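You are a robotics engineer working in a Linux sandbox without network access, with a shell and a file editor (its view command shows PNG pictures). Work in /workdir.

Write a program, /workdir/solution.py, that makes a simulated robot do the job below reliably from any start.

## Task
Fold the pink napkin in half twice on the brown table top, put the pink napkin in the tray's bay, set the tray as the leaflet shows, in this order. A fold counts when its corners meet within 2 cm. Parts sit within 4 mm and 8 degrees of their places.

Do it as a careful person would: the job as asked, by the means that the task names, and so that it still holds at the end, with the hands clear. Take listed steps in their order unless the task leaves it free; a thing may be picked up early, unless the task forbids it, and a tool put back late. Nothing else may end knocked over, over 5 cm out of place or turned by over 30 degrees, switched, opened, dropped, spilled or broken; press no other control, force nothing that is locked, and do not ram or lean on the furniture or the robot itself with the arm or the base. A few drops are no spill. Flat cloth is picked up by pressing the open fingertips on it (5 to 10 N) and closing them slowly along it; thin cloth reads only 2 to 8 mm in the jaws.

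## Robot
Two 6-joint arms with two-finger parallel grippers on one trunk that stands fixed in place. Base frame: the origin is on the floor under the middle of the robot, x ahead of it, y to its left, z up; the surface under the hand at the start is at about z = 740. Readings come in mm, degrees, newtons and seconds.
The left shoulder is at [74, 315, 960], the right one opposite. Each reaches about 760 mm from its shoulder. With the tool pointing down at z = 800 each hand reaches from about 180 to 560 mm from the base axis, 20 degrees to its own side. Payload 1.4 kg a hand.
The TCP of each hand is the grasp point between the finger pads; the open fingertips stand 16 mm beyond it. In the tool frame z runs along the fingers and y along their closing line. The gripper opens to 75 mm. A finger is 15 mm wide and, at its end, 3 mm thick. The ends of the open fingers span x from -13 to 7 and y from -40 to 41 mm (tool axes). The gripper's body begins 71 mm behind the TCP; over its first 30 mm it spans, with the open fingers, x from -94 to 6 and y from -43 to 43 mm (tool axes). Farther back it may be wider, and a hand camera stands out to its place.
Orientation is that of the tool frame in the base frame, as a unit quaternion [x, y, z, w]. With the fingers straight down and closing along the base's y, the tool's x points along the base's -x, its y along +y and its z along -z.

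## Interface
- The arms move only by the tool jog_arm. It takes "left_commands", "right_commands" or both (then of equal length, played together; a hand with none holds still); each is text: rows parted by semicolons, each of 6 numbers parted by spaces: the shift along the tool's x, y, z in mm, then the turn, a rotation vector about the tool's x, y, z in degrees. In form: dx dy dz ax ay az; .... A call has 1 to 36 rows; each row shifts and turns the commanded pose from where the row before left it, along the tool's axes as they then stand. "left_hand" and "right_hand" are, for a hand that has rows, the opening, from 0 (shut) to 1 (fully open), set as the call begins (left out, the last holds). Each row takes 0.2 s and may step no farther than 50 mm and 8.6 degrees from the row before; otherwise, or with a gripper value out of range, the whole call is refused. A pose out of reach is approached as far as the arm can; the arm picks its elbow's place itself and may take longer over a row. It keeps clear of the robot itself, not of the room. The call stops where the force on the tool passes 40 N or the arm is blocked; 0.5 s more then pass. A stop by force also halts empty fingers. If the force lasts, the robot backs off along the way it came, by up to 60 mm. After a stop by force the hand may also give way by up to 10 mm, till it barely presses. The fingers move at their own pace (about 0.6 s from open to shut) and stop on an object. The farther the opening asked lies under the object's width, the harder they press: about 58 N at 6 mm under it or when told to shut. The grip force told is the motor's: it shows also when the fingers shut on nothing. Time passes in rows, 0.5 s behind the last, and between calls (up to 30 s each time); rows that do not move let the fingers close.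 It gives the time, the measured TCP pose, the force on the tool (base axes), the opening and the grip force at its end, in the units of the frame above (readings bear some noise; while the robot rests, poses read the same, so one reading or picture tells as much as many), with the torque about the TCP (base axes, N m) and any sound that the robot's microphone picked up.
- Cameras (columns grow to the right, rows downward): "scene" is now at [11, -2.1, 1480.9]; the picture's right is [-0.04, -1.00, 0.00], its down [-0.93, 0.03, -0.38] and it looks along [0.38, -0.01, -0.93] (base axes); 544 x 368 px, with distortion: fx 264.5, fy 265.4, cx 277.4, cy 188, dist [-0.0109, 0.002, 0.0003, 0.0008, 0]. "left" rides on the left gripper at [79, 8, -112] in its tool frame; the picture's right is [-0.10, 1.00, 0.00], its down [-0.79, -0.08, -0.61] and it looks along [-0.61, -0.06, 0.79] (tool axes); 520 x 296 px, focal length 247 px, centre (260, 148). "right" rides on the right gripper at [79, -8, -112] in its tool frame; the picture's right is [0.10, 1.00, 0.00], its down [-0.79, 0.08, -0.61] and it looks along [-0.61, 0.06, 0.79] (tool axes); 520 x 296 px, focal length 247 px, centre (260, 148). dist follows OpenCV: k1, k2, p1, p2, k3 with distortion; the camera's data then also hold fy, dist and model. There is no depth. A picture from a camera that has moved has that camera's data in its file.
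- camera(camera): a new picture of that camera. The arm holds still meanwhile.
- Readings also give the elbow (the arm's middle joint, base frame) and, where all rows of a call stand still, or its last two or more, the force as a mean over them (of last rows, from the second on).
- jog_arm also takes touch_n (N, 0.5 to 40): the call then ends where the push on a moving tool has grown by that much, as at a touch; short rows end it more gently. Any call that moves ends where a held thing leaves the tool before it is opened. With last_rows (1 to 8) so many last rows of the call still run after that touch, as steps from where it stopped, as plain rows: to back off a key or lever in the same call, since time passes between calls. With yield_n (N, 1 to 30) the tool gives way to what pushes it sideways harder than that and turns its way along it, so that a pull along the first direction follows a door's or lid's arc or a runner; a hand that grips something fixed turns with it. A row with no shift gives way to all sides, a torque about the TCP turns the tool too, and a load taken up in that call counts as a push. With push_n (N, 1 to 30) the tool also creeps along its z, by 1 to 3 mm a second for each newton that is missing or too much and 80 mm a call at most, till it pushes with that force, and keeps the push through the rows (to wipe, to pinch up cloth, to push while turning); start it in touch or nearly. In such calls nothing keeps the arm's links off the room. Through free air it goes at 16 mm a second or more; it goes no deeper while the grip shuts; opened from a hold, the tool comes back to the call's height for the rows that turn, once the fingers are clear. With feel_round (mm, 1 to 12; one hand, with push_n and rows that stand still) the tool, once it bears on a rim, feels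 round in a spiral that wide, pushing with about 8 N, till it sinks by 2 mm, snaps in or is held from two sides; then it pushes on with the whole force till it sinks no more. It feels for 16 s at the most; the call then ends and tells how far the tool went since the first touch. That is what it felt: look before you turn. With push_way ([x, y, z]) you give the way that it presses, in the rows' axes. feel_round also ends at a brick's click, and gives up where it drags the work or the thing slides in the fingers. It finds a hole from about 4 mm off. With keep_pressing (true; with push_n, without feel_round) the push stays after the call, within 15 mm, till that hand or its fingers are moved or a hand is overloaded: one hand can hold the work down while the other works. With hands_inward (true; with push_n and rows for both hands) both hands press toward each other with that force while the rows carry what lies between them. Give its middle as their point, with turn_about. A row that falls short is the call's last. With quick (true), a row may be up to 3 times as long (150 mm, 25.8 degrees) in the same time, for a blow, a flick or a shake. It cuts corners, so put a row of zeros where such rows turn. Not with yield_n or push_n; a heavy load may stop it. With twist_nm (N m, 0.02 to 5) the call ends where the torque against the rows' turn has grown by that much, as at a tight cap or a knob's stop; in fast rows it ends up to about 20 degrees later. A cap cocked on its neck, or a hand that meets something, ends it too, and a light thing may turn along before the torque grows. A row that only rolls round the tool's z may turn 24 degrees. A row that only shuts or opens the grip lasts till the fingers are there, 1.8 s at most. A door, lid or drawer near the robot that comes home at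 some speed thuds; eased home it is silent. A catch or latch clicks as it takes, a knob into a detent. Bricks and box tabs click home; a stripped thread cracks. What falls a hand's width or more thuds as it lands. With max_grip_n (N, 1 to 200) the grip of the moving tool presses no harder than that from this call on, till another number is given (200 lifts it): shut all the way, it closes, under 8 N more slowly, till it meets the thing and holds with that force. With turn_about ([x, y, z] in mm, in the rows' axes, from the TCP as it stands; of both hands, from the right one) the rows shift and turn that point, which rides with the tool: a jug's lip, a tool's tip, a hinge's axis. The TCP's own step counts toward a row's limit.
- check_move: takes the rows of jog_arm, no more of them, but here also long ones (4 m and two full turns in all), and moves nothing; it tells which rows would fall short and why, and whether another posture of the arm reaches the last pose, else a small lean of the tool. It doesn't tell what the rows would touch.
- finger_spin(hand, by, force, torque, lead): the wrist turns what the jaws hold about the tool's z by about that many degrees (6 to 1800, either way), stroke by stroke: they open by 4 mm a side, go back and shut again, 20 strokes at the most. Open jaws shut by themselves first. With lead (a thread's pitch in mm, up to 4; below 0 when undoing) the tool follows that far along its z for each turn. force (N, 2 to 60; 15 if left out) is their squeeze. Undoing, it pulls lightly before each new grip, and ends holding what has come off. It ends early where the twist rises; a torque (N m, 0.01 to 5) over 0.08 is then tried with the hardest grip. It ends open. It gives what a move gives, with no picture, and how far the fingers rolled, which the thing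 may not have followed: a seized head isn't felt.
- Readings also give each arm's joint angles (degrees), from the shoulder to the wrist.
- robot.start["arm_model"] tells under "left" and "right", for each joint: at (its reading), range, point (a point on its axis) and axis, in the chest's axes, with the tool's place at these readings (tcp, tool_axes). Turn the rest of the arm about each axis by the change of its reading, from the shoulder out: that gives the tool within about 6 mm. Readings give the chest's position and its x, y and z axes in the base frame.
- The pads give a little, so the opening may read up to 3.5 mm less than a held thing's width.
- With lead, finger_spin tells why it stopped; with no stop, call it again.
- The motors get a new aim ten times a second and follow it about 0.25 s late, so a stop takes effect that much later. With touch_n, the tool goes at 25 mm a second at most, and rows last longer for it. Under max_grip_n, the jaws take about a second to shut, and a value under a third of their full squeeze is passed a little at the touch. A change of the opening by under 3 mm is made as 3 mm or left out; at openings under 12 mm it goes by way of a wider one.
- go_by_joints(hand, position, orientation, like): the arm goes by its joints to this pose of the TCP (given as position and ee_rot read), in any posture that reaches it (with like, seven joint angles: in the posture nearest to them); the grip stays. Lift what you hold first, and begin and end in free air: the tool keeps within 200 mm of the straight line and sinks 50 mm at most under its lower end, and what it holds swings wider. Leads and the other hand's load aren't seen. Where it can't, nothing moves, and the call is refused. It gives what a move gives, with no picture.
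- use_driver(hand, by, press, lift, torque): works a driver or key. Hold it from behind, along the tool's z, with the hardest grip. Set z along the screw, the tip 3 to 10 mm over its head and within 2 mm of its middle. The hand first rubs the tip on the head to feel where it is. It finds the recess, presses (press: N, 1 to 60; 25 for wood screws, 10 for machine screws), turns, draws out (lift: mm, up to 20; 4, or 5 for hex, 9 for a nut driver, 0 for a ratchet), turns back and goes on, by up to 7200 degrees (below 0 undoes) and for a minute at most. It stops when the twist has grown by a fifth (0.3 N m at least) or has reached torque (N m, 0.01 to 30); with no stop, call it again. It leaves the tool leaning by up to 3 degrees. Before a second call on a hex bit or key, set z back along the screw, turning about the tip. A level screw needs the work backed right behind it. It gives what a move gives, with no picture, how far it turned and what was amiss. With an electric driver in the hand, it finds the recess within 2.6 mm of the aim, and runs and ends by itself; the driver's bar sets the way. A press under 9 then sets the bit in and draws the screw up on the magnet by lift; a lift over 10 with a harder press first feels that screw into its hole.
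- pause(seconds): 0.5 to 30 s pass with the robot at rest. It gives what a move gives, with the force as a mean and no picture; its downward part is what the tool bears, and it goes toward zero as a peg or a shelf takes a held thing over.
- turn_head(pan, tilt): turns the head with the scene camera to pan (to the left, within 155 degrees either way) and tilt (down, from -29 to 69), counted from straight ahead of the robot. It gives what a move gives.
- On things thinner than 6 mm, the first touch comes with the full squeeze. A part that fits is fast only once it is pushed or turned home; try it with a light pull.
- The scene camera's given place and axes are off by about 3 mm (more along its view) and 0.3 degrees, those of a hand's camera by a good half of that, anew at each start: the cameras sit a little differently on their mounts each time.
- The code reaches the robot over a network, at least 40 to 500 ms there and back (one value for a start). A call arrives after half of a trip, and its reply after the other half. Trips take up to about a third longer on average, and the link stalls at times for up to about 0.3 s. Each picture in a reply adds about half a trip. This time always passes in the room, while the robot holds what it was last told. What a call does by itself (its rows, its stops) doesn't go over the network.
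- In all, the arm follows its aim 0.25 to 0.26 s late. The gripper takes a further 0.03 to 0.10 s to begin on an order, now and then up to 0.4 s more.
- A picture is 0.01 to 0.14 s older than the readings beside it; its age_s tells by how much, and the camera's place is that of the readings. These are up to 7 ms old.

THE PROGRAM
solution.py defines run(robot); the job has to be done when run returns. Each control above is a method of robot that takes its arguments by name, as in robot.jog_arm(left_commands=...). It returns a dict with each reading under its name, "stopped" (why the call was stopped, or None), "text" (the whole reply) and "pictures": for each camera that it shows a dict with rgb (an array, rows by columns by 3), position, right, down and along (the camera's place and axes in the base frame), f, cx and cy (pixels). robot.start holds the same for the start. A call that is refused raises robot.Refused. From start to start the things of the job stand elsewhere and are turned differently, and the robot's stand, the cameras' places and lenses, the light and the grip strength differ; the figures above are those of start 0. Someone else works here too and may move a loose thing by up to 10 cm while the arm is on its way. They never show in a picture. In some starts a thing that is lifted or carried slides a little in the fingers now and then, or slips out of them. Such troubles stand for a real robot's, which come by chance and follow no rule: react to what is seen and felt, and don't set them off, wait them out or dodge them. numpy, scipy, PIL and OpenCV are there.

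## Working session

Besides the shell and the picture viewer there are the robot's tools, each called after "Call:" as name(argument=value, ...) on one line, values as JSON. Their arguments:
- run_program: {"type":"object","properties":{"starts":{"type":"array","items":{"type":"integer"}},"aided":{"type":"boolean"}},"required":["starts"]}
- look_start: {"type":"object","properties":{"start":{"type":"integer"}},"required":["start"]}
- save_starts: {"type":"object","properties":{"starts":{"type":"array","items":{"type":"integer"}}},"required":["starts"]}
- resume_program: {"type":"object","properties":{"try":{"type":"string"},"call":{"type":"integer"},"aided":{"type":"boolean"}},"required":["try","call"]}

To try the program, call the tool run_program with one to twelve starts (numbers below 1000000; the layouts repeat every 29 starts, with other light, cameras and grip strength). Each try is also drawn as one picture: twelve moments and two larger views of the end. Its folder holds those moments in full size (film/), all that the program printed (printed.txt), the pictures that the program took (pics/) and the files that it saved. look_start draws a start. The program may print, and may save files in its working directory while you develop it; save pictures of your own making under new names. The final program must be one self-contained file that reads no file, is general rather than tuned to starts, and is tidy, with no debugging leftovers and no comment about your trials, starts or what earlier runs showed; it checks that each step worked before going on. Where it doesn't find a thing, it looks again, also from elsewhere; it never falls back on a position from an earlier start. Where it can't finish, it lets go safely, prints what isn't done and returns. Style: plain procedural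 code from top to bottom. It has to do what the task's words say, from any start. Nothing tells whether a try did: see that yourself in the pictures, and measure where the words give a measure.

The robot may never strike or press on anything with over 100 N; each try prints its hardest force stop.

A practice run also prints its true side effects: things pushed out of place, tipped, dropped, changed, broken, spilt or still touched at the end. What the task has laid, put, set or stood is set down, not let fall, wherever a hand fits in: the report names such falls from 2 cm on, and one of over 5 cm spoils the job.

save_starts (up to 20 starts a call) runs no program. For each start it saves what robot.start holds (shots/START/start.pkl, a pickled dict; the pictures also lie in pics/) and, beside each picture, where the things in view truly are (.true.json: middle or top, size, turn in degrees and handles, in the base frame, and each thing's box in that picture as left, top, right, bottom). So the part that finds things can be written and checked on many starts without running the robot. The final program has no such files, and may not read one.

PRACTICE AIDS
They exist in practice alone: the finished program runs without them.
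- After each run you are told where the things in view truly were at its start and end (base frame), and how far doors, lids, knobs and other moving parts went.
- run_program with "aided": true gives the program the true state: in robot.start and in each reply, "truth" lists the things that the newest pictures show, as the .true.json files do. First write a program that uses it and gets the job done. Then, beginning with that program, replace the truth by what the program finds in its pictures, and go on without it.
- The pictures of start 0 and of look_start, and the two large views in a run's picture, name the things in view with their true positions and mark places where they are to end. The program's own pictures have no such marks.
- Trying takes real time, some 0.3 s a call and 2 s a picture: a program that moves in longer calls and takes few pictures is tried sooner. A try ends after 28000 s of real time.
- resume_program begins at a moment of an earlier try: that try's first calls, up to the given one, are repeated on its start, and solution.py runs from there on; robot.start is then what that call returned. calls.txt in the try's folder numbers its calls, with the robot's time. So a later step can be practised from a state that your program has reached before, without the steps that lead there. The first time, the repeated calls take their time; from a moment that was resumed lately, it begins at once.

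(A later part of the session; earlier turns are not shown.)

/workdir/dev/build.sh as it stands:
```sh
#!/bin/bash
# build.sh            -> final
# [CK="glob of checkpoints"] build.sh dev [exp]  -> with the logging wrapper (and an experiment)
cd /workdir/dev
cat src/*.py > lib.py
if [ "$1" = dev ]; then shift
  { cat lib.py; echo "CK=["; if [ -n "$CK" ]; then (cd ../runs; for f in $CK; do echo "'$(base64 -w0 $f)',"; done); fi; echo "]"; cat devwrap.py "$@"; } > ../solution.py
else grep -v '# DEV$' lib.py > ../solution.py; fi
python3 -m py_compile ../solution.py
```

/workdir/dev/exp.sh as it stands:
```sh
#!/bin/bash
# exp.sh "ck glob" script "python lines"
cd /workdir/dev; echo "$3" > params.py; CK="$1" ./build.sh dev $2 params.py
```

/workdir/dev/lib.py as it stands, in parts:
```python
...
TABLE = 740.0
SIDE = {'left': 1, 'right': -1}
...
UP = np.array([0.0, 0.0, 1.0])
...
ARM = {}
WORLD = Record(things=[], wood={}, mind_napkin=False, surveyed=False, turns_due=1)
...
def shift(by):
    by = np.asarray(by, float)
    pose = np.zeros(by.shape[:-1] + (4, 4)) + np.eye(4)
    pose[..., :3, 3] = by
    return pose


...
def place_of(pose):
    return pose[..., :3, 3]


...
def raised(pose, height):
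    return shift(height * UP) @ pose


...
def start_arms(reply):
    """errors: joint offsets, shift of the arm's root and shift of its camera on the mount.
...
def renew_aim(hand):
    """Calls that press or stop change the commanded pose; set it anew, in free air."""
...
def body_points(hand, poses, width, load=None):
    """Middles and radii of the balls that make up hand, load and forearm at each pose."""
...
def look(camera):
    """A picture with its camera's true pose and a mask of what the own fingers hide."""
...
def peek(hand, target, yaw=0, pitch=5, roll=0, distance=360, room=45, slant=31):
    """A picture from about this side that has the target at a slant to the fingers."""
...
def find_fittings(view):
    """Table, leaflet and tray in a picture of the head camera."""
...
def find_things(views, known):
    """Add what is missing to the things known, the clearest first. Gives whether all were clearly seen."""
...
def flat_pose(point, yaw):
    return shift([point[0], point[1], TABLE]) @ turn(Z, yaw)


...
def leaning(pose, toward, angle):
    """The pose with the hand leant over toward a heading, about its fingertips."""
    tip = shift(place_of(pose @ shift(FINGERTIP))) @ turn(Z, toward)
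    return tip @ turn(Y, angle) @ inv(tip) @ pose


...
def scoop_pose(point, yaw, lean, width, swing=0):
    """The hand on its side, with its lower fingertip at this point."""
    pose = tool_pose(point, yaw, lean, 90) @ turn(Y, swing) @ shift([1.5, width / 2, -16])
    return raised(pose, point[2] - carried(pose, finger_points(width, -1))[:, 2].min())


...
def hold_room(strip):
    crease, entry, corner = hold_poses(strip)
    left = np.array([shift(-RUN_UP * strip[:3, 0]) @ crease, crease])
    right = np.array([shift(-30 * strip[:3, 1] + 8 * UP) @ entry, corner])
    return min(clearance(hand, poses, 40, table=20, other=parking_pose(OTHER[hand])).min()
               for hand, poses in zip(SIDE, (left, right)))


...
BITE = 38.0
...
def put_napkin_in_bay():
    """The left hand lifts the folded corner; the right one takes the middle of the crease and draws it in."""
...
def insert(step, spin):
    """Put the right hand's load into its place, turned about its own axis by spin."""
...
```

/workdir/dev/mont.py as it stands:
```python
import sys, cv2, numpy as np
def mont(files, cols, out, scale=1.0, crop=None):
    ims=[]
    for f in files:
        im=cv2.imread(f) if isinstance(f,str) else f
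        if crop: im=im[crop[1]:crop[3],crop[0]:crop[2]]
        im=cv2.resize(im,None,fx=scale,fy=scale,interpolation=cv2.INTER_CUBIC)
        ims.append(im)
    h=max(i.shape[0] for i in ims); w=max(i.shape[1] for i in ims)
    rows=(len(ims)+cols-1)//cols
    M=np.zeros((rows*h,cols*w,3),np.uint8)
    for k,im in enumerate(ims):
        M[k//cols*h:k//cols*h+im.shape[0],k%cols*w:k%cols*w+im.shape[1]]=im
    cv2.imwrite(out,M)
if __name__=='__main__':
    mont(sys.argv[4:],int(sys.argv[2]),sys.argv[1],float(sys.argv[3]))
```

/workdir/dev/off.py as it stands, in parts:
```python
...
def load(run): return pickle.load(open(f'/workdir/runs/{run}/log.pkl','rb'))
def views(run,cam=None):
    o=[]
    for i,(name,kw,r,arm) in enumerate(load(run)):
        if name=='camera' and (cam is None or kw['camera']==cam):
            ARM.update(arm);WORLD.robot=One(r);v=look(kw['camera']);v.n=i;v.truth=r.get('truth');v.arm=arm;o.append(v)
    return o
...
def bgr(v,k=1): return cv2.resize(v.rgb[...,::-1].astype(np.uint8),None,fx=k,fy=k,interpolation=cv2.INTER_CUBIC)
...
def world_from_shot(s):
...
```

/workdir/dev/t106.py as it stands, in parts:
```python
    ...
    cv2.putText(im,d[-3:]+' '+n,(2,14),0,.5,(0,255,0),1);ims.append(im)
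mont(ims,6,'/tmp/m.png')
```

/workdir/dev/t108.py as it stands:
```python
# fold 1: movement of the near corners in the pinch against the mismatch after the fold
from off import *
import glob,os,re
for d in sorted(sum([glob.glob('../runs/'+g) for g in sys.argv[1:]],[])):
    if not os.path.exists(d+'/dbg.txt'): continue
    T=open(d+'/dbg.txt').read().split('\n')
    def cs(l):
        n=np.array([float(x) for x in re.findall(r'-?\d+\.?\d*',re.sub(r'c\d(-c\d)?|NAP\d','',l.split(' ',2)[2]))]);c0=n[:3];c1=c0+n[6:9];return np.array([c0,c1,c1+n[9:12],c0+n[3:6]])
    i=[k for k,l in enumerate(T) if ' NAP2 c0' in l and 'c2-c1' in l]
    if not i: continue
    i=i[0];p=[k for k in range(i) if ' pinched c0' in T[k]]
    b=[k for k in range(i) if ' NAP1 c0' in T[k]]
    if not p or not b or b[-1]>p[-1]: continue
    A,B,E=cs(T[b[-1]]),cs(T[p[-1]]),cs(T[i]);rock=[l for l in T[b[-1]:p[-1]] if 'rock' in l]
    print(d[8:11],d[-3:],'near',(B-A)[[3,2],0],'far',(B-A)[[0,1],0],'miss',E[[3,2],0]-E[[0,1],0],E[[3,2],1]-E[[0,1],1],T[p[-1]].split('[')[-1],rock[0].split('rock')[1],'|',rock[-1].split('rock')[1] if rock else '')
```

```bash
cd /workdir/dev; sed -i "s/,rock\[0\].split('rock')\[1\],'|',rock\[-1\].split('rock')\[1\] if rock else '')/,*([rock[0].split('rock')[1],'|',rock[-1].split('rock')[1]] if rock else []))/" t108.py; python3 t108.py '07[4-9]*' | sed 's/  */ /g'
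```

```text
074 203 near [28. 20.] far [-21. -8.] miss [ 2. -2.] [-8. -8.] 2.0, 2.2]
074 204 near [27. 23.] far [-16. -14.] miss [-28. -14.] [-27. -11.] 2.0, 2.0]
074 206 near [25. 22.] far [-20. -10.] miss [-2. -1.] [-4. -9.] 2.3, 2.3]
074 210 near [27. 37.] far [ -6. -27.] miss [140. 124.] [-10. -4.] 2.7, 3.0]
074 213 near [23. 18.] far [-16. -14.] miss [ 2. -1.] [ -7. -12.] 2.2, 2.2]
074 215 near [22. 17.] far [-14. -13.] miss [ 2. -3.] [ -5. -11.] 1.9, 2.2]
074 217 near [33. 25.] far [ 4. -8.] miss [147. -5.] [ -1. -35.] 2.3, 2.3]
074 218 near [18. 20.] far [-20. -12.] miss [-1. -3.] [-7. -7.] 2.0, 2.2]
074 224 near [12. 20.] far [ -9. -13.] miss [158. 105.] [-30. -20.] 2.7, 2.2]
074 225 near [22. 20.] far [-22. -9.] miss [-2. -3.] [ -3. -11.] 2.4, 2.2]
074 226 near [23. 22.] far [-15. -12.] miss [ 2. -2.] [ -6. -10.] 2.2, 2.2]
075 263 near [22. 20.] far [-18. -12.] miss [ 1. -2.] [ -5. -10.] 2.2, 2.4]
075 265 near [17. 20.] far [-19. -8.] miss [ 0. -3.] [ -3. -10.] 2.3, 1.9]
075 273 near [22. 22.] far [-14. -14.] miss [ 1. -2.] [-4. -9.] 2.2, 2.2]
075 280 near [17. 24.] far [-17. -9.] miss [-3. -4.] [-2. -9.] 1.9, 1.9]
075 282 near [22. 17.] far [-12. -29.] miss [ 4. -2.] [ -6. -11.] 1.9, 2.2]
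075 285 near [21. 21.] far [-17. -11.] miss [3. 0.] [ -3. -11.] 2.1, 1.8]
075 292 near [21. 20.] far [-16. -13.] miss [ 2. -2.] [ -4. -10.] 2.0, 2.0]
075 294 near [22. 20.] far [-14. -13.] miss [-2. -4.] [-5. -8.] 2.2, 1.8]
075 302 near [17. 21.] far [-20. -13.] miss [ 2. -2.] [ -3. -12.] 2.2, 2.0]
075 309 near [20. 20.] far [-14. -13.] miss [ 1. -1.] [ -3. -12.] 2.1, 2.1]
075 311 near [21. 22.] far [-11. -12.] miss [ 2. -1.] [ -5. -10.] 1.9, 2.4]
075 314 near [22. 16.] far [-14. -13.] miss [-2. -4.] [-6. -9.] 2.1, 2.2]
076 321 near [22. 19.] far [-13. -11.] miss [-1. -2.] [ -7. -10.] 1.7, 2.3]
076 323 near [20. 21.] far [-15. -6.] miss [ 2. -2.] [ -5. -12.] 2.0, 2.4]
076 331 near [18. 18.] far [-20. -17.] miss [ 2. -3.] [ -4. -11.] 2.1, 2.4]
076 338 near [18. 20.] far [-21. -6.] miss [ 0. -4.] [ -4. -11.] 2.4, 1.9]
076 340 near [17. 57.] far [-13. -9.] miss [ 3. -30.] [-21. -17.] 2.3, 2.3]
076 343 near [22. 21.] far [-18. -12.] miss [ 0. -2.] [ -4. -10.] 1.7, 2.2]
076 350 near [21. 21.] far [-19. -12.] miss [-2. -1.] [-3. -7.] 2.2, 2.4]
076 352 near [20. 21.] far [-17. -11.] miss [ 0. -4.] [ -5. -10.] 2.2, 2.2]
076 360 near [19. 21.] far [-15. -12.] miss [ 1. -3.] [ -4. -11.] 1.9, 2.2]
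076 367 near [17. 24.] far [-22. -5.] miss [ 1. -3.] [ -4. -11.] 2.2, 2.2]
076 369 near [23. 20.] far [-23. -8.] miss [-1. -1.] [-3. -9.] 2.4, 2.4]
076 372 near [23. 21.] far [-16. -10.] miss [ 3. -2.] [ -3. -10.] 1.9, 2.3]
077 379 near [19. 24.] far [-20. -12.] miss [ 1. -1.] [ -2. -10.] 2.1, 2.1]
077 381 near [26. 1.] far [ -5. -29.] miss [ 2. 36.] [8. 3.] 1.7, 2.0]
077 389 near [44. 15.] far [ 2. -16.] miss [ 1. -1.] [-4. -8.] 1.7, 1.9]
077 398 near [21. 18.] far [-22. -17.] miss [-3. -1.] [ -2. -10.] 2.3, 2.1]
077 401 near [20. 21.] far [-17. -7.] miss [ 5. -1.] [ -4. -12.] 2.0, 2.2]
077 408 near [19. 22.] far [-19. -13.] miss [ 1. -1.] [ -4. -10.] 2.0, 2.3]
077 410 near [21. 14.] far [-18. -17.] miss [-1. -3.] [-5. -9.] 2.2, 1.8]
077 418 near [58. 43.] far [ 23. -27.] miss [ 1. 35.] [15. 6.] 2.1, 2.8]
077 427 near [20. 19.] far [-15. -19.] miss [ 2. -3.] [ -3. -11.] 2.2, 2.2]
077 430 near [20. 20.] far [-17. -12.] miss [-2. -3.] [-3. -9.] 2.1, 1.9]
077 437 near [21. 21.] far [-15. -13.] miss [ 3. -3.] [ -5. -11.] 1.9, 2.1]
077 439 near [47. 8.] far [-26. -30.] miss [32. 41.] [ -9. -13.] 2.7, 2.4]
078 435 near [22. 21.] far [-15. -8.] miss [1. 0.] [ -6. -11.] 2.2, 1.6] l -0.12 9 r -0.15 7 | l -0.13 9 r 0.09 6
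078 436 near [24. 24.] far [-14. -9.] miss [-27. -12.] [-2. -6.] 1.9, 2.3] l 0.23 8 r 0.26 11 | l 0.05 6 r -0.10 6
078 438 near [25. 18.] far [-17. -12.] miss [-2. -1.] [-4. -9.] 2.0, 2.2] l -0.25 11 r 0.00 12 | l -0.25 9 r 0.05 11
078 440 near [23. 19.] far [-14. -15.] miss [ 1. -1.] [ -5. -12.] 2.2, 2.2] l -0.15 9 r 0.03 11 | l -0.25 10 r 0.09 10
078 444 near [20. 23.] far [-16. -10.] miss [-1. -1.] [ -3. -10.] 2.2, 2.2] l 0.14 10 r -0.20 10 | l 0.23 8 r -0.23 9
078 445 near [19. 18.] far [-18. -14.] miss [ 1. -2.] [ -4. -10.] 2.4, 2.2] l -0.19 7 r 0.19 10 | l 0.11 7 r 0.20 6
078 447 near [20. 23.] far [-17. -11.] miss [ 3. -1.] [ -3. -11.] 2.0, 2.4] l 0.22 7 r 0.15 9 | l 0.12 7 r -0.13 8
078 450 near [17. 22.] far [-17. -9.] miss [-3. -4.] [-4. -7.] 2.0, 2.0] l 0.09 7 r 0.11 5 | l 0.09 7 r 0.11 5
078 452 near [25. 21.] far [-13. -11.] miss [-2. -1.] [-3. -9.] 2.2, 2.4] l 0.18 8 r -0.12 8 | l 0.16 7 r -0.12 9
078 458 near [20. 26.] far [-14. -6.] miss [ 1. -3.] [-2. -7.] 2.2, 2.2] l 0.14 8 r -0.24 10 | l 0.23 8 r -0.28 9
078 462 near [28. 19.] far [-17. -10.] miss [ 2. -5.] [ -6. -13.] 1.7, 2.0] l -0.18 11 r -0.08 8 | l -0.28 9 r -0.01 7
078 468 near [34. 24.] far [-7. -3.] miss [-2. -4.] [-6. -8.] 2.2, 1.9] l -0.30 13 r -0.29 11 | l -0.19 10 r 0.08 6
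079 494 near [23. 25.] far [-12. -9.] miss [-3. -5.] [-6. -8.] 2.2, 2.2] l 0.26 9 r 0.21 7 | l 0.13 8 r 0.18 8
079 495 near [22. 22.] far [-14. -13.] miss [-2. -2.] [ -5. -10.] 2.2, 2.2] l 0.21 7 r 0.11 7 | l 0.08 10 r 0.14 8
079 499 near [20. 22.] far [-16. -4.] miss [-3. -5.] [-4. -7.] 2.2, 2.2] l 0.26 9 r 0.24 9 | l 0.17 8 r -0.22 10
079 501 near [22. 19.] far [-18. -10.] miss [ 1. -1.] [-1. -9.] 2.2, 2.3] l -0.04 8 r 0.34 11 | l -0.03 8 r 0.18 9
079 504 near [20. 22.] far [-13. -11.] miss [ 1. -4.] [ -6. -12.] 2.3, 2.3] l 0.06 10 r 0.14 7 | l 0.06 9 r 0.02 5
079 506 near [21. 24.] far [-14. -14.] miss [-2. -5.] [-8. -9.] 2.3, 2.3] l 0.13 8 r 0.19 8 | l 0.06 7 r -0.16 8
079 507 near [46. 22.] far [-24. -15.] miss [ 5. -2.] [ -4. -10.] 2.1, 2.4] l 0.21 9 r 0.18 10 | l 0.18 17 r 0.20 10
079 509 near [23. 17.] far [-18. -15.] miss [-3. -3.] [-6. -9.] 2.3, 2.3] l 0.21 8 r -0.22 8 | l 0.23 9 r 0.24 11
079 512 near [20. 20.] far [-15. -11.] miss [-4. -3.] [-2. -6.] 2.0, 2.2] l -0.01 6 r -0.05 10 | l -0.01 6 r -0.05 10
079 514 near [27. 23.] far [-12. -8.] miss [-2. -2.] [-3. -8.] 1.9, 1.9] l 0.24 9 r 0.17 9 | l -0.08 8 r 0.03 9
079 517 near [24. 18.] far [-16. -13.] miss [ 5. -1.] [ -4. -11.] 2.2, 2.2] l 0.18 8 r -0.16 9 | l 0.04 8 r 0.07 10
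079 521 near [15. 21.] far [-20. -14.] miss [ 0. -3.] [ -3. -10.] 1.9, 2.2] l 0.15 8 r 0.05 8 | l 0.20 9 r 0.05 9
```

```bash
cd /workdir/dev; { cat errs.txt; cat <<'E'
def wake(starts):
    robot=WORLD.robot
    start_arms(robot.pause(seconds=0.5));scene=look('scene');find_fittings(scene)
    s=min(starts,key=lambda k:norm(place_of(WORLD.tray)[:2]-starts[k]))
    for h in SIDE: ARM[h].errors=np.array(ERRS[s][h]);renew_aim(h)
    find_things([scene],[]);WORLD.surveyed=True;WORLD.turns_due=0
def body(robot):
    wake({566:(350,-325),562:(400,-275),560:(450,-425)})
    r4('NAP3')
    c=C()[0]*[1,1,0]+TABLE*UP
    peek('left',c,0,10,distance=190,room=12,slant=18);peek('left',c,-50,30,distance=190,room=12,slant=18)
    put_napkin_in_bay();r4('NAP4')
E
} > x45.py; ./exp.sh "" x45.py "PEEP=True"
```

```text
(no output)
```

Call:
resume_program(try="084_start566", call=197, aided=true)

```text
start 566: the program ran to its end; ended at 477 s after 14 calls; force stops 0; side effects: toast napkin is still touched; picture: runs/085_start566/film.png
truly, at the start (base frame, mm): pink napkin middle [361.0, 5.0, 740.0], its own corners [[197.0, 175.0, 741.0], [194.0, -148.0, 741.0], [516.0, -157.0, 743.0], [520.0, 165.0, 741.0]], 100% lying open; brown table top top [540.0, 0.0, 740.0], turned -90.0 degrees; tray's bay top [315.0, -325.0, 748.0], turned -90.0 degrees; toasting flute middle [244.0, 355.0, 799.0], turned 104.0 degrees; copper bottle sleeve middle [554.0, 282.0, 762.0], turned -42.0 degrees; slim vase middle [324.0, 476.0, 782.0], turned 150.0 degrees; toasting flute middle [456.0, 219.0, 799.0], turned 84.0 degrees; small sparkling wine bottle middle [300.0, 249.0, 832.0], turned -19.0 degrees; silk rose middle [528.0, 417.0, 749.0], turned 31.0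 degrees; oak toast tray middle [350.0, -325.0, 754.0], turned -90.0 degrees; rose block middle [360.0, 385.0, 761.0], turned -90.0 degrees
truly, at the end (base frame, mm): pink napkin middle [244.0, -504.0, 968.0], its own corners [[286.0, -558.0, 879.0], [305.0, -560.0, 916.0], [319.0, -553.0, 930.0], [295.0, -562.0, 896.0]], 7% lying open; brown table top top [540.0, 0.0, 740.0], turned -90.0 degrees; tray's bay top [315.0, -325.0, 748.0], turned -90.0 degrees; toasting flute middle [244.0, 355.0, 799.0], turned 104.0 degrees; copper bottle sleeve middle [554.0, 282.0, 762.0], turned -42.0 degrees; slim vase middle [324.0, 476.0, 782.0], turned 150.0 degrees; toasting flute middle [456.0, 219.0, 799.0], turned 84.0 degrees; small sparkling wine bottle middle [445.0, 319.0, 832.0], turned -9.0 degrees; silk rose middle [528.0, 417.0, 749.0], turned 31.0 degrees; rose block middle [360.0, 385.0, 761.0], turned -90.0 degrees; oak toast tray middle [350.0, -325.0, 754.0], turned -90.0 degrees
```

Call:
resume_program(try="084_start562", call=171, aided=true)

```text
start 562: the program ran to its end; ended at 498 s after 51 calls; force stops 0; side effects: none; picture: runs/086_start562/film.png
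truly, at the start (base frame, mm): pink napkin middle [425.0, 54.0, 740.0], its own corners [[260.0, 224.0, 741.0], [258.0, -100.0, 741.0], [581.0, -109.0, 742.0], [584.0, 215.0, 741.0]], 100% lying open; brown table top top [590.0, 50.0, 740.0], turned -90.0 degrees; tray's bay top [365.0, -275.0, 748.0], turned -90.0 degrees; toasting flute middle [357.0, 271.0, 799.0], turned -171.0 degrees; copper bottle sleeve middle [250.0, 291.0, 762.0], turned -137.0 degrees; slim vase middle [561.0, 456.0, 782.0], turned 146.0 degrees; toasting flute middle [517.0, 287.0, 799.0], turned 173.0 degrees; small sparkling wine bottle middle [326.0, 409.0, 832.0], turned -156.0 degrees; silk rose middle [501.0, 424.0, 749.0], turned 68.0 degrees; rose block middle [414.0, 376.0, 761.0], turned -85.0 degrees; oak toast tray middle [400.0, -275.0, 754.0], turned -90.0 degrees
truly, at the end (base frame, mm): pink napkin middle [367.0, -293.0, 752.0], its own corners [[437.0, -209.0, 749.0], [431.0, -210.0, 750.0], [435.0, -214.0, 751.0], [439.0, -215.0, 749.0]], 26% lying open; brown table top top [590.0, 50.0, 740.0], turned -90.0 degrees; tray's bay top [365.0, -275.0, 748.0], turned -90.0 degrees; toasting flute middle [357.0, 271.0, 799.0], turned -171.0 degrees; copper bottle sleeve middle [250.0, 291.0, 762.0], turned -137.0 degrees; slim vase middle [561.0, 456.0, 782.0], turned 146.0 degrees; toasting flute middle [517.0, 287.0, 799.0], turned 173.0 degrees; small sparkling wine bottle middle [326.0, 409.0, 832.0], turned -156.0 degrees; silk rose middle [501.0, 424.0, 749.0], turned 68.0 degrees; rose block middle [414.0, 376.0, 761.0], turned -85.0 degrees; oak toast tray middle [400.0, -275.0, 754.0], turned -90.0 degrees
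```

```bash
cd /workdir/dev; for d in ../runs/085* ../runs/086*; do echo $d; grep -v slide $d/dbg.txt; done
```

```text
../runs/085_start566
#2 t444 fittings [566.  16. 740.] leaf [624.  62.   0.] 0.64 tray [ 352.6 -314.6   -0.7] 0.11 95
#4 t446 NAP3 c0 [511  96 742] x [ 0 -3 -1 -3] y [  0 -14 -20  -9] z [ 0  0  1 -1] MAX 20.0 top 43.0 [15.7, 2.7]
#14 t477 NAP4 c0 [ 282 -561  879] x [ 0 20 34 10] y [ 0 -3  4 -4] z [ 0 37 52 17] MAX 62.3 top 327.0 [75.0, 2.6]
../runs/086_start562
#2 t387 fittings [590.  60. 740.] leaf [740. -62.   6.] 0.63 tray [ 408.1 -289.5    0.6] 0.08 8
#4 t389 NAP3 c0 [506 115 741] x [ 0 -8 -6  0] y [ 0  1 -3 -5] z [0 1 2 0] MAX 10.0 top 65.0 [1.8, 50.1]
#14 t418 quarter [348.7 -31.5 740. ] [428.3 -31.2 740. ] 157.5 154.9
#17 t428 still 87 0.2
#28 t441 crease c0 [509 128 741] x [ 0 -9 -4  0] y [ 0 -1 -5 -6] z [0 1 2 0] MAX 10.3 top 44.0 [1.5, 50.1]
#33 t452 PEEP before
#38 t463 PEEP under
#40 t466 corner c0 [496 129 741] x [ 0 -8 -3  1] y [ 0  0 -4 -6] z [0 1 2 0] MAX 10.9 top 41.0 [1.5, 2.4]
#42 t470 alone c0 [496 129 741] x [ 0 -8 -3  1] y [ 0  0 -4 -6] z [0 1 2 0] MAX 10.9 top 41.0 [15.6, 2.4]
#44 t480 there c0 [ 438 -209  749] x [ 0 -7 -2  1] y [ 0 -1 -5 -6] z [0 1 2 0] MAX 9.5 top 69.0 [15.6, 2.4]
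#51 t498 NAP4 c0 [ 437 -209  749] x [ 0 -6 -2  2] y [ 0 -1 -5 -6] z [0 1 2 0] MAX 9.5 top 47.0 [15.6, 45.6]
```

```bash
cd /workdir/dev; cat > t109.py <<'E'
from off import *
import glob
ims=[]
for d in sorted(sum([glob.glob('../runs/'+g) for g in sys.argv[1:]],[])):
    run=d.split('/')[-1]
    try: T=open(d+'/dbg.txt').read().split('\n')
    except: continue
    q=[k for k,l in enumerate(T) if ' quarter ' in l]
    if not q: continue
    ns=[int(l.split()[0][1:]) for l in T[q[0]:] if 'PEEP before' in l or 'PEEP under' in l][:2]
    if not ns: continue
    V=views(run,'right');Lg=load(run);ok=[i for i,l in enumerate(Lg) if 'refused' not in l[2]];off=int(T[0].split()[0][1:]);off=off if off>50 else 0
    for n in ns:
        v=min(V,key=lambda v:abs(v.n-ok[min(n-off,len(ok)-1)]));im=bgr(v,1);cv2.putText(im,run[:3]+' '+run[-3:],(2,14),0,.5,(0,255,0),1);ims.append(im)
print(len(ims));mont(ims[:12],2 if len(ims)<5 else 4,'/tmp/m.png')
E
grep -l "PEEP under" ../runs/0[78]*/dbg.txt | tr '\n' ' '; python3 t109.py '086*' '08[123]*' '07[6-9]*'
```

```text
../runs/075_start263/dbg.txt ../runs/075_start265/dbg.txt ../runs/075_start273/dbg.txt ../runs/075_start280/dbg.txt ../runs/075_start282/dbg.txt ../runs/075_start285/dbg.txt ../runs/075_start292/dbg.txt ../runs/075_start294/dbg.txt ../runs/075_start302/dbg.txt ../runs/075_start309/dbg.txt ../runs/075_start311/dbg.txt ../runs/075_start314/dbg.txt ../runs/076_start321/dbg.txt ../runs/076_start323/dbg.txt ../runs/076_start331/dbg.txt ../runs/076_start338/dbg.txt ../runs/076_start343/dbg.txt ../runs/076_start350/dbg.txt ../runs/076_start352/dbg.txt ../runs/076_start360/dbg.txt ../runs/076_start367/dbg.txt ../runs/076_start369/dbg.txt ../runs/076_start372/dbg.txt ../runs/077_start379/dbg.txt ../runs/077_start381/dbg.txt ../runs/077_start389/dbg.txt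 ../runs/077_start398/dbg.txt ../runs/077_start401/dbg.txt ../runs/077_start408/dbg.txt ../runs/077_start410/dbg.txt ../runs/077_start418/dbg.txt ../runs/077_start427/dbg.txt ../runs/077_start430/dbg.txt ../runs/077_start437/dbg.txt ../runs/077_start439/dbg.txt ../runs/078_start435/dbg.txt ../runs/078_start436/dbg.txt ../runs/078_start438/dbg.txt ../runs/078_start440/dbg.txt ../runs/078_start444/dbg.txt ../runs/078_start445/dbg.txt ../runs/078_start447/dbg.txt ../runs/078_start450/dbg.txt ../runs/078_start452/dbg.txt ../runs/078_start458/dbg.txt ../runs/078_start462/dbg.txt ../runs/078_start468/dbg.txt ../runs/086_start562/dbg.txt 67
```

View /tmp/m.png

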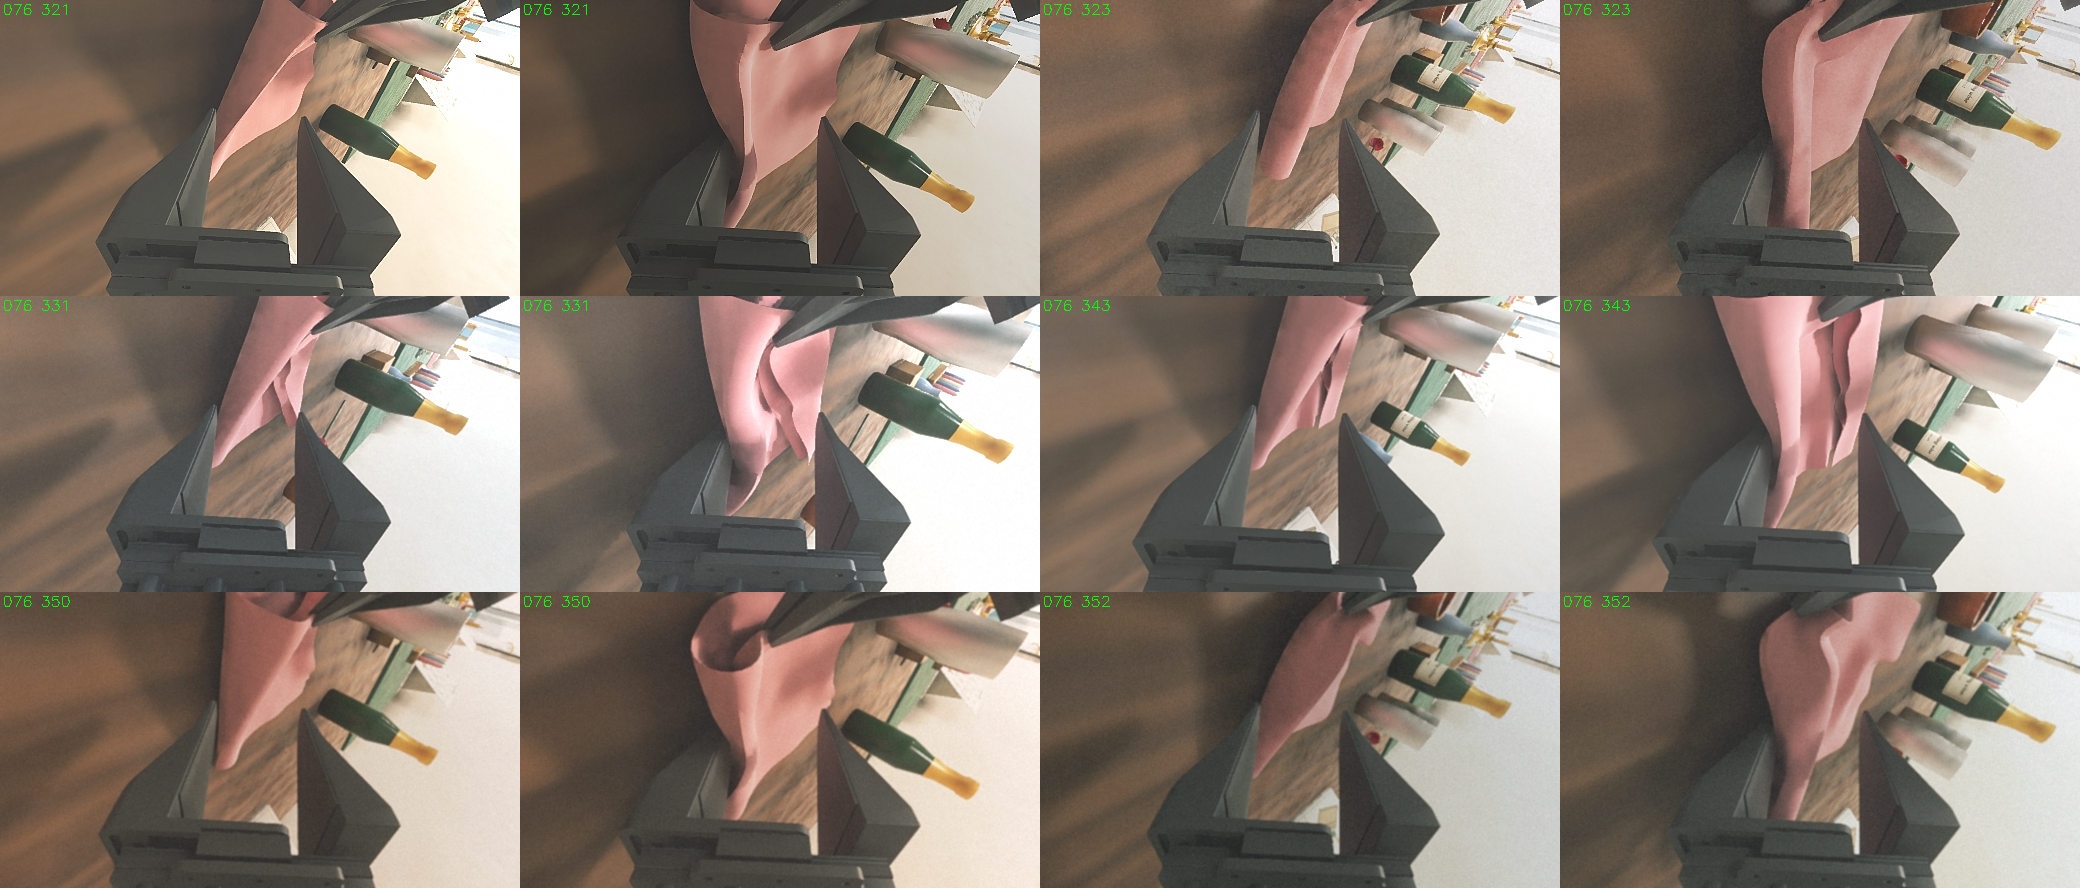

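```bash
cd /workdir/dev; cat > t110.py <<'E'
from off import *
import glob,re
R=[]
for d in sorted(sum([glob.glob('../runs/'+g) for g in sys.argv[1:]],[])):
    T=open(d+'/dbg.txt').read().split('\n');q=[k for k,l in enumerate(T) if ' quarter ' in l]
    if not q: continue
    def g(tag,k0):
        l=[l for l in T[k0:] if ' %s '%tag in l and 'CHECK' not in l]
        return np.array([float(x) for x in re.findall(r'-?\d+\.?\d*',l[0].split(tag)[1].replace('c0',''))]) if l else None
    a,b,c,e=g('NAP3',0),g('crease',q[0]),g('corner',q[0]),g('NAP4',q[0])
    if b is None or c is None: continue
    sl=[l.split('slide ')[1].split()[0] for l in T[q[0]:q[0]+14] if 'slide' in l]
    if len(b)==2: R.append((b[0],d[8:11],d[-3:],'wr %.1f'%c[1]));continue
    if e is None or len(e)<17 or len(a)<17 or len(c)<17: continue
    R.append((b[-2],d[8:11],d[-3:],'wr %.1f'%c[-1],'push',(b[:2]-a[:2]),'dy clamp',(c-a)[8:11],'end',(e-a)[8:11],'dx',(e-a)[4:7],'max %d>%d'%(a[15],e[15]),'top',a[16]))
for r in sorted(R,key=lambda r:r[0]): print(re.sub(r'\. | +',' ',' '.join(map(str,r))).replace('.]',']'))
E
python3 t110.py '07[6-9]*' '080*'
```

```text
1.4 076 352 wr 2.5 push [4 7] dy clamp [0 0 0] end [ 2  1 -2] dx [-2  1  0] max 25>28 top 32.0
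1.6 076 350 wr 3.0 push [2 5] dy clamp [ 0 -3  0] end [-3 -8  0] dx [0 2 2] max 19>25 top 24.0
1.6 078 450 wr 2.3 push [0 0] dy clamp [ -3 -11  0] end [ -3 -14  1] dx [-6 -1  0] max 7>20 top 24.0
1.6 080 529 wr 2.8
1.7 076 343 wr 3.6 push [5 4] dy clamp [-7 -6  0] end [74 54  3] dx [-11  -5  0] max 57>33 top 29.0
1.7 077 430 wr 7.6 push [1 4] dy clamp [-3 -2 -1] end [-14 -17  0] dx [3 3 0] max 18>14 top 24.0
1.7 078 447 wr 3.4 push [4 1] dy clamp [-1 -2  1] end [-6 -9  3] dx [ 2 -1 -2] max 9>9 top 37.0
1.8 077 401 wr 2.4 push [5 4] dy clamp [-1 -1 -1] end [-11 -12  2] dx [ 7  4 -2] max 13>13 top 27.0
1.8 077 410 wr 7.4 push [ 2 -1] dy clamp [ 3  4 -1] end [21 -2  4] dx [-3  9 -2] max 17>32 top 23.0
1.8 078 444 wr 8.0 push [3 4] dy clamp [-4 -7  0] end [ -8 -12  3] dx [6 7 0] max 18>8 top 27.0
1.8 079 509 wr 2.9 push [-1  2] dy clamp [ 0 -2  0] end [-4 -4  3] dx [3 0 1] max 13>16 top 25.0
1.8 079 512 wr 3.2 push [0 1] dy clamp [-5 -5  0] end [-5 -5  1] dx [2 1 0] max 8>10 top 28.0
1.8 080 532 wr 2.4
1.8 080 547 wr 3.6
1.9 076 360 wr 3.5 push [3 5] dy clamp [-4 -5  0] end [-13 -14  3] dx [-4 -6  1] max 26>17 top 21.0
1.9 078 436 wr 2.7 push [ 1 -2] dy clamp [-2 -1  1] end [-4 -3  1] dx [ 0 -1  5] max 32>27 top 20.0
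1.9 078 440 wr 2.6 push [1 2] dy clamp [ 0 -1  0] end [-1 -2  2] dx [2 2 1] max 16>11 top 29.0
1.9 079 494 wr 8.4 push [ 1 -2] dy clamp [0 0 1] end [ -1 -16  -1] dx [ 1  8 -1] max 13>22 top 24.0
1.9 079 504 wr 2.7 push [2 3] dy clamp [ 0 -2  0] end [-1 -3  2] dx [2 1 1] max 12>15 top 28.0
1.9 080 544 wr 2.4
2.0 076 321 wr 3.3 push [2 4] dy clamp [ 0 -1  0] end [-5 -7  1] dx [6 6 1] max 8>12 top 31.0
2.0 078 452 wr 3.4 push [1 3] dy clamp [1 1 0] end [27 22  3] dx [-14  -7  -1] max 46>31 top 38.0
2.0 080 534 wr 3.2
2.1 077 437 wr 2.7 push [3 3] dy clamp [1 1 1] end [-2 -3  0] dx [ 2  3 -1] max 9>6 top 44.0
2.3 079 506 wr 3.0 push [2 2] dy clamp [ 0 -1  0] end [-3 -2  0] dx [4 3 0] max 10>8 top 25.0
2.4 077 439 wr 7.8 push [6 3] dy clamp [-6 10  2] end [-14  15  3] dx [-5  2  3] max 4>-1 top 54.0
2.4 079 495 wr 2.4 push [1 4] dy clamp [ 0 -2  1] end [-3 -4  2] dx [ 0 -3  2] max 14>16 top 24.0
2.4 079 507 wr 3.0 push [0 0] dy clamp [-1 -2  0] end [-5 -2 -2] dx [ 4  1 -2] max 11>13 top 38.0
2.7 076 369 wr 2.7 push [3 0] dy clamp [-1 -1 -1] end [ 0  1 -1] dx [ 2 -3  0] max 12>13 top 27.0
2.7 077 379 wr 2.4 push [ 0 -2] dy clamp [-1 -1  0] end [-8 -9 -1] dx [ 8  8 -1] max 17>8 top 49.0
2.7 077 381 wr 3.4 push [1 5] dy clamp [-5 -2  0] end [-9 -6  0] dx [19 11  0] max 51>35 top 36.0
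2.7 077 408 wr 7.0 push [1 1] dy clamp [-1 -1 -2] end [-1  1 -6] dx [4 4 2] max 10>15 top 26.0
2.7 078 435 wr 3.2 push [3 3] dy clamp [ 0  1 -1] end [-1 -1 -1] dx [ 4  4 -1] max 10>12 top 27.0
2.8 076 331 wr 8.4 push [0 0] dy clamp [-2 -2 -1] end [63 37 -2] dx [-11  5  -1] max 45>34 top 28.0
2.8 077 427 wr 3.2 push [0 1] dy clamp [ 0 -2 -1] end [-3 -4  0] dx [5 4 1] max 8>10 top 25.0
2.8 079 514 wr 2.5 push [0 4] dy clamp [-2 -2  0] end [-5 -4  3] dx [-2 -1  2] max 8>9 top 26.0
2.9 079 499 wr 2.5 push [1 3] dy clamp [-4 -3 -1] end [-6 -5  2] dx [ 1 -2  0] max 10>6 top 20.0
2.9 079 521 wr 2.4 push [-2  1] dy clamp [-1 -1 -1] end [-1 -1  0] dx [5 4 0] max 13>8 top 28.0
3.1 077 398 wr 6.3 push [5 4] dy clamp [-1 -1 -1] end [-1 -7 -2] dx [ 8  8 -1] max 19>21 top 31.0
3.1 080 540 wr 7.5
3.2 078 445 wr 3.0 push [3 1] dy clamp [-6 -3  0] end [-10  -7  1] dx [8 5 0] max 7>14 top 26.0
3.3 076 372 wr 2.8 push [4 0] dy clamp [10 -4 -1] end [ 8 59 -3] dx [ 8  2 -1] max 61>45 top 31.0
3.3 078 468 wr 3.0 push [ 1 -1] dy clamp [-1  0  0] end [-3 -1  0] dx [5 5 0] max 15>11 top 22.0
3.4 076 323 wr 3.4 push [4 3] dy clamp [ 0 -1 -2] end [ 8  5 -1] dx [-3 -2  0] max 26>32 top 28.0
3.4 078 438 wr 2.5 push [3 0] dy clamp [-1  0 -1] end [0 0 0] dx [6 6 1] max 10>6 top 28.0
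3.4 078 458 wr 2.5 push [1 0] dy clamp [-1 -2 -2] end [-2 -4 -1] dx [2 3 0] max 7>5 top 30.0
3.4 078 462 wr 2.4 push [1 0] dy clamp [-2 -1  1] end [-4 -4 -1] dx [7 5 0] max 13>10 top 24.0
3.4 080 522 wr 2.5
3.4 080 525 wr 2.4
3.5 079 501 wr 3.3 push [3 1] dy clamp [-1 -2 -1] end [-3 -4 -1] dx [ 4  3 -1] max 6>9 top 27.0
3.5 080 542 wr 2.6
3.6 080 527 wr 3.2
3.7 079 517 wr 2.6 push [0 0] dy clamp [-1  2  0] end [0 4 1] dx [6 3 0] max 8>8 top 37.0
4.1 080 539 wr 3.8
6.1 080 548 wr 3.2
```

```bash
cd /workdir/dev; for r in 078_start436 079_start494 078_start444 078_start452; do echo $r; grep -E " (lay|fittings|line|strip|end|tips|page) " ../runs/$r/dbg.txt | cut -c1-190; done; grep -h " lay " ../runs/080*/dbg.txt | awk '{print $3,$4,$5,$6,$7,$8,$9,$10,$11,$12,$13}' | tr '\n' ';'; echo; grep -h fittings ../runs/07[6-9]*/dbg.txt ../runs/080*/dbg.txt | sed 's/.*leaf \[ *//' | awk '{print int($1/10)*10}' | sort -n | uniq -c | tr '\n' ';'; python3 - <<'E'
import sys;sys.path.insert(0,'/workdir/dev')
from off import *
world_from_shot(1)
for x in (330,340,350,360,370,380): print(x,[round(float(hold_room(flat_pose([x-10,y],0))),1) for y in (-170,-150)])
c=flat_pose([356,9],0);m=flat_pose([435,9],0);g=m@scoop_pose([0,BITE,0],96,50,50,-8);e=shift([-16,0,0])@g
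for y in (12,22,38,55):
    held=c@scoop_pose([18,y,0],-30,42,50)@shift([0,-19,0]);up=shift([10,12,42])@leaning(held,90,30);dn=raised(leaning(held,90,30),10)
    f=lambda h,p,w: body_points(h,p,w)
    def gap(a,b):
        (p,r),(q,s)=a,b;return (norm(p[:,None]-q[None],axis=-1)-r[:,None]-s).min().round()
    print(y,gap(f('left',up,2),f('right',e,50)),gap(f('left',up,2),f('right',shift([0,-52,8])@e,50)),gap(f('left',dn,2),f('right',g,50)))
E
```

```text
078_start436
#5 t8 fittings [554.   4. 740.] leaf [556.  70.   0.] 0.66 tray [ 345.1 -322.2   -0.1] 0.18 297
#62 t216 line [267.7   6.7  -3.4] 314.5
#62 t216 lay [511.   16.1  -3.4] [0 0] 0 -301
#176 t568 line [427.9   8.3  -1.3] 318.8 depth 265.9
#176 t568 lay [380.6  33.4   0. ] [0 0] 30 170.4
#204 t668 strip [ 360.4 -119.9    0.7] corner [144.2   1.5] [146.6   7.8   0. ] 315.5 c [142 322 152   5 140   0 115 320]
#233 t728 page [ -5.5  -6.7  -6.6  -5.1 -10.8]
#235 t732 end [123.8 197.1   0. ] guess [137.2 206.5] c [129 205 144   3 138   0 102 205] holds [-119.2   25.1] [-28.3  27.6]
#236 t737 tips -32,-38,10 -116,-57,22 miss 5,3,-1 -4,-3,-1
079_start494
#5 t8 fittings [570.  -4. 740.] leaf [564.  70.   0.] 0.62 tray [ 353.8 -327.4   -0.2] 0.18 293
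#107 t219 line [273.    3.9  -3.5] 319.3
#107 t219 lay [529.  -19.9   0. ] [0 0] 0 -301
#139 t295 line [447.9 -23.5   1.6] 324.2 depth 269.0
#139 t295 lay [359.4  -1.9   1.6] [0 0] 30 199.6
#167 t364 strip [ 357.7 -163.3    2.7] corner [156.3  -0.5] [152.7  -1.6   0. ] 320.9 c [156 326 152   8 147   0 153 320]
#193 t417 page [-0.1  2.   0.3 -0.8 -4. ]
#195 t420 end [148.1 242.9   0. ] guess [149.3 254. ] c [148 252 137  46 129  41 144 246] holds [-131.8   32.8] [-28.7  29.7]
#196 t426 tips -28,-45,15 -128,-72,24 miss 3,3,2 -2,-3,1
078_start444
#5 t6 fittings [634. -92. 740.] leaf [744. -70.  -6.] 0.75 tray [ 448.3 -429.    -0.6] 0.20 318
#80 t169 line [353.6 -91.9  -1.2] 321.3
#80 t169 lay [550.  -95.9   0. ] [-6  0] 0 -301
#139 t283 line [ 473.8 -106.4    2.5] 322.7 depth 270.0
#139 t283 lay [379.  -86.6   2.5] [0 0] 30 220.0
#166 t347 strip [ 373.7 -247.3    2.4] corner [159.5  -0.8] [157.6  -1.7   0. ] 323.6 c [160 328 160  12 159   2 159 325]
#199 t399 page [ 0.4  1.4  0.7 -2.  -7.6]
#201 t403 end [150.9 289.3   0. ] guess [152.5 292.1] c [149 284 148  84 144  80 148 281] holds [-135.1   31.6] [-28.1  23.8]
#202 t408 tips -28,-24,14 -130,-61,21 miss 5,3,2 -1,1,7
078_start452
#5 t9 fittings [590. -92. 740.] leaf [ 696. -238.  -21.] 0.77 tray [ 402.8 -419.6    0. ] 0.17 281
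#99 t277 line [307.5 -85.7  -0.6] 317.3
#99 t277 lay [549.9 -96.1  -0.6] [0 0] 0 -301
#128 t361 line [ 465.6 -102.5   -2.2] 318.2 depth 268.2
#128 t361 lay [381.  -75.2   0. ] [0 0] 30 220.0
#156 t442 strip [ 374.1 -232.7    1.3] corner [154.8  -1.3] [154.6  -2.1   0. ] 320.6 c [158 319 152   2 151  -6 156 316]
#188 t510 page [-5.3 -2.1 -5.2 -6.8 -8.8]
#190 t514 end [151.4 278.1   0. ] guess [147.8 282.9] c [146 268 139  68 138  65 144 264] holds [-130.2   34.4] [-29.8  28. ]
#191 t520 tips -31,-26,14 -126,-56,22 miss 4,3,1 -3,-3,5
lay [550. 106.7 -0.4] [0 0] 0 -301   ;lay [379.1 113.8 2.5] [-6 0] 30 220.0   ;lay [550.1 75.9 -0.3] [0 0] 0 -301   ;lay [380.3 93.6 -0.8] [0 0] 30 218.7   ;lay [550.1 -55.3 2.4] [0 0] 0 -301   ;lay [379.3 -45.3 1.8] [0 0] 30 220.0   ;lay [550. 108.8 1.1] [0 0] 0 -301   ;lay [380.2 126.6 -0.5] [0 0] 30 220.0   ;lay [550. -88.9 0.2] [0 0] 0 -301   ;lay [379.1 -80.2 2.3] [0 0] 30 220.0   ;lay [589. -58.6 0.3] [-6 0] 0 -301   ;lay [380.7 -37.6 0. ] [0 0] 30 220.0  ;lay [550.1 -91.7 0.4] [0 0] 0 -301   ;lay [380. -78.5 -0. ] [0 0] 30 220.0  ;lay [588.9 7.8 -0. ] [0 0] 0 -301  ;lay [379.6 19.4 1. ] [0 0] 30 220.0  ;lay [549.9 56.4 2. ] [0 0] 0 -301  ;lay [379.3 67.8 1.9] [0 0] 30 220.0   ;lay [593. 105.1 -0.4] [0 0] 0 -301   ;lay [398.6 107. 4. ] [ 0 10] 30 220.0 ;lay [550.1 11.4 -2.6] [-6 0] 0 -301   ;lay [381.5 35.3 0. ] [0 0] 30 220.0  ;lay [550. -47.1 -0.3] [0 0] 0 -301   ;lay [380. -31.2 0.1] [0 0] 30 220.0   ;
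      2 550;      1 560;      2 600;      1 620;      1 640;      6 680;      4 690;      2 700;      1 710;      2 720;      1 730;      4 740;     12 750;      9 760;      1 770;      1 790;      3 800;      1 810;      5 820;      1 830;330 [-19.1, -19.1]
340 [-9.1, -9.1]
350 [0.9, 0.9]
360 [4.2, 10.9]
370 [3.8, 10.4]
380 [3.3, 10.4]
12 21.0 16.0 22.0
22 19.0 23.0 30.0
38 15.0 31.0 45.0
55 15.0 45.0 48.0
```

```bash
cd /workdir/dev; cat > t111.py <<'E'
from off import *
import glob,re
R=[]
N=lambda s:np.array([float(x) for x in re.findall(r'-?\d+\.?\d*',s)])
for d in sorted(sum([glob.glob('../runs/'+g) for g in sys.argv[1:]],[])):
    T=open(d+'/dbg.txt').read().split('\n')
    try:
        s=[l for l in T if ' strip ' in l][0];e=[l for l in T if ' end ' in l][0];t=[l for l in T if ' tips ' in l][0];n3=[l for l in T if 'NAP3 c0' in l][0]
        sy=N(s.split('strip')[1])[1];tg=N(e.split(' end ')[1].split('guess')[0]);gs=N(e.split('guess')[1])[:2];c=N(e.split(' c ')[1])[:8];h=N(e.split('holds')[1])
        n=N(n3.split('c0')[1]);tp=N(t.split('tips')[1])
        if len(tg)<2: tg=gs
        R.append([int(d[-3:]),np.clip(sy+214,22,110),*(gs-c[:2]),*(tg[:2]-c[:2]),*tp[:2],h[3],n[4],n[8],n[12]])
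    except Exception as x: pass
R=np.array(sorted(R,key=lambda r:r[1]));print('start pull guess_err seen_err tips hold  c1x c1y z');print(R.round().astype(int))
E
python3 t111.py '07[7-9]*'
```

```text
start pull guess_err seen_err tips hold  c1x c1y z
[[ 389   22   10    5   10    6  -21  -23   26    6   17   -1]
 [ 418   22    3   24   -4   38  -25   12   27   -5 -126    1]
 [ 430   22    4    3    4    7  -27  -24   27    6   13    0]
 [ 437   22   10    4    2   -4  -25  -37   30   -4    1    0]
 [ 440   22   10    6    4    3  -24  -45   31   -3   -4    1]
 [ 444   22    4    8    2    5  -28  -24   24   -6   11   -1]
 [ 445   22   16    6   10   11  -22  -36   31    0   -1    1]
 [ 447   22   19   14   12   10  -18  -29   31    2    4    1]
 [ 452   22    2   15    5   10  -31  -26   28  -17  -25   35]
 [ 458   22   12    3    7    2  -27  -36   30   -6    2    1]
 [ 495   22    1   -5    4   -1  -28  -46   27    6   -5    1]
 [ 507   22   13    6   10    6  -24  -35   29    7   -3    1]
 [ 512   22  -20   10    2    6  -36  -35   29   -7    0    0]
 [ 517   22    5    6    4    4  -26  -37   28    0    0    1]
 [ 408   23   -1   14    5   11  -13  -30   31    6   -4    0]
 [ 462   24   10    6    2   -4  -35  -36   30   -2    4    0]
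 [ 379   27   16    6    3    9  -25  -21   31   -9   12    1]
 [ 401   29   14   12    4   11  -26  -19   28    4    9    1]
 [ 506   48    8   -2    4   -1  -31  -40   30   -6    1    1]
 [ 494   51    1    2    0   -9  -28  -45   30   -9   -2    1]
 [ 501   59   -5   14    0    5  -28  -33   30   -2    1    1]
 [ 468   63    7    4    7    4  -31  -35   28    1   -3    0]
 [ 398   69    0    5   -5    4  -34  -25   30   -2   15   -1]
 [ 514   69    9    9    0    3  -28  -37   30    5   -1    0]
 [ 410   72   -4    6   -1    2  -39  -29   28  -10    6   -1]
 [ 509   75    0    4   -1    0  -34  -40   27    6   -4    0]
 [ 427   79    5   14    4    9  -25  -29   28    2    1    1]
 [ 450   80    6    6    5   -1  -27  -35   28   -5   -2    1]
 [ 439   81   38    2   33   -1   16  -26   27   32  -31    1]
 [ 381   92    9   12    0   11  -33  -20   28  -47   21   -1]
 [ 436   94    8    2   -5   -8  -32  -38   28    7   -2    0]
 [ 499  110    5   10    4    4  -31  -29   29    3    5    1]
 [ 435  110   19   15    6    1  -19  -35   29   -2   -5    2]
 [ 438  110    8   10    3   -3  -30  -37   29   -9   -2    1]
 [ 504  110   12    2    2   -8  -23  -43   30    0   -8    1]
 [ 521  110   10    9    8    0  -28  -32   29   -6   -3    1]]
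```

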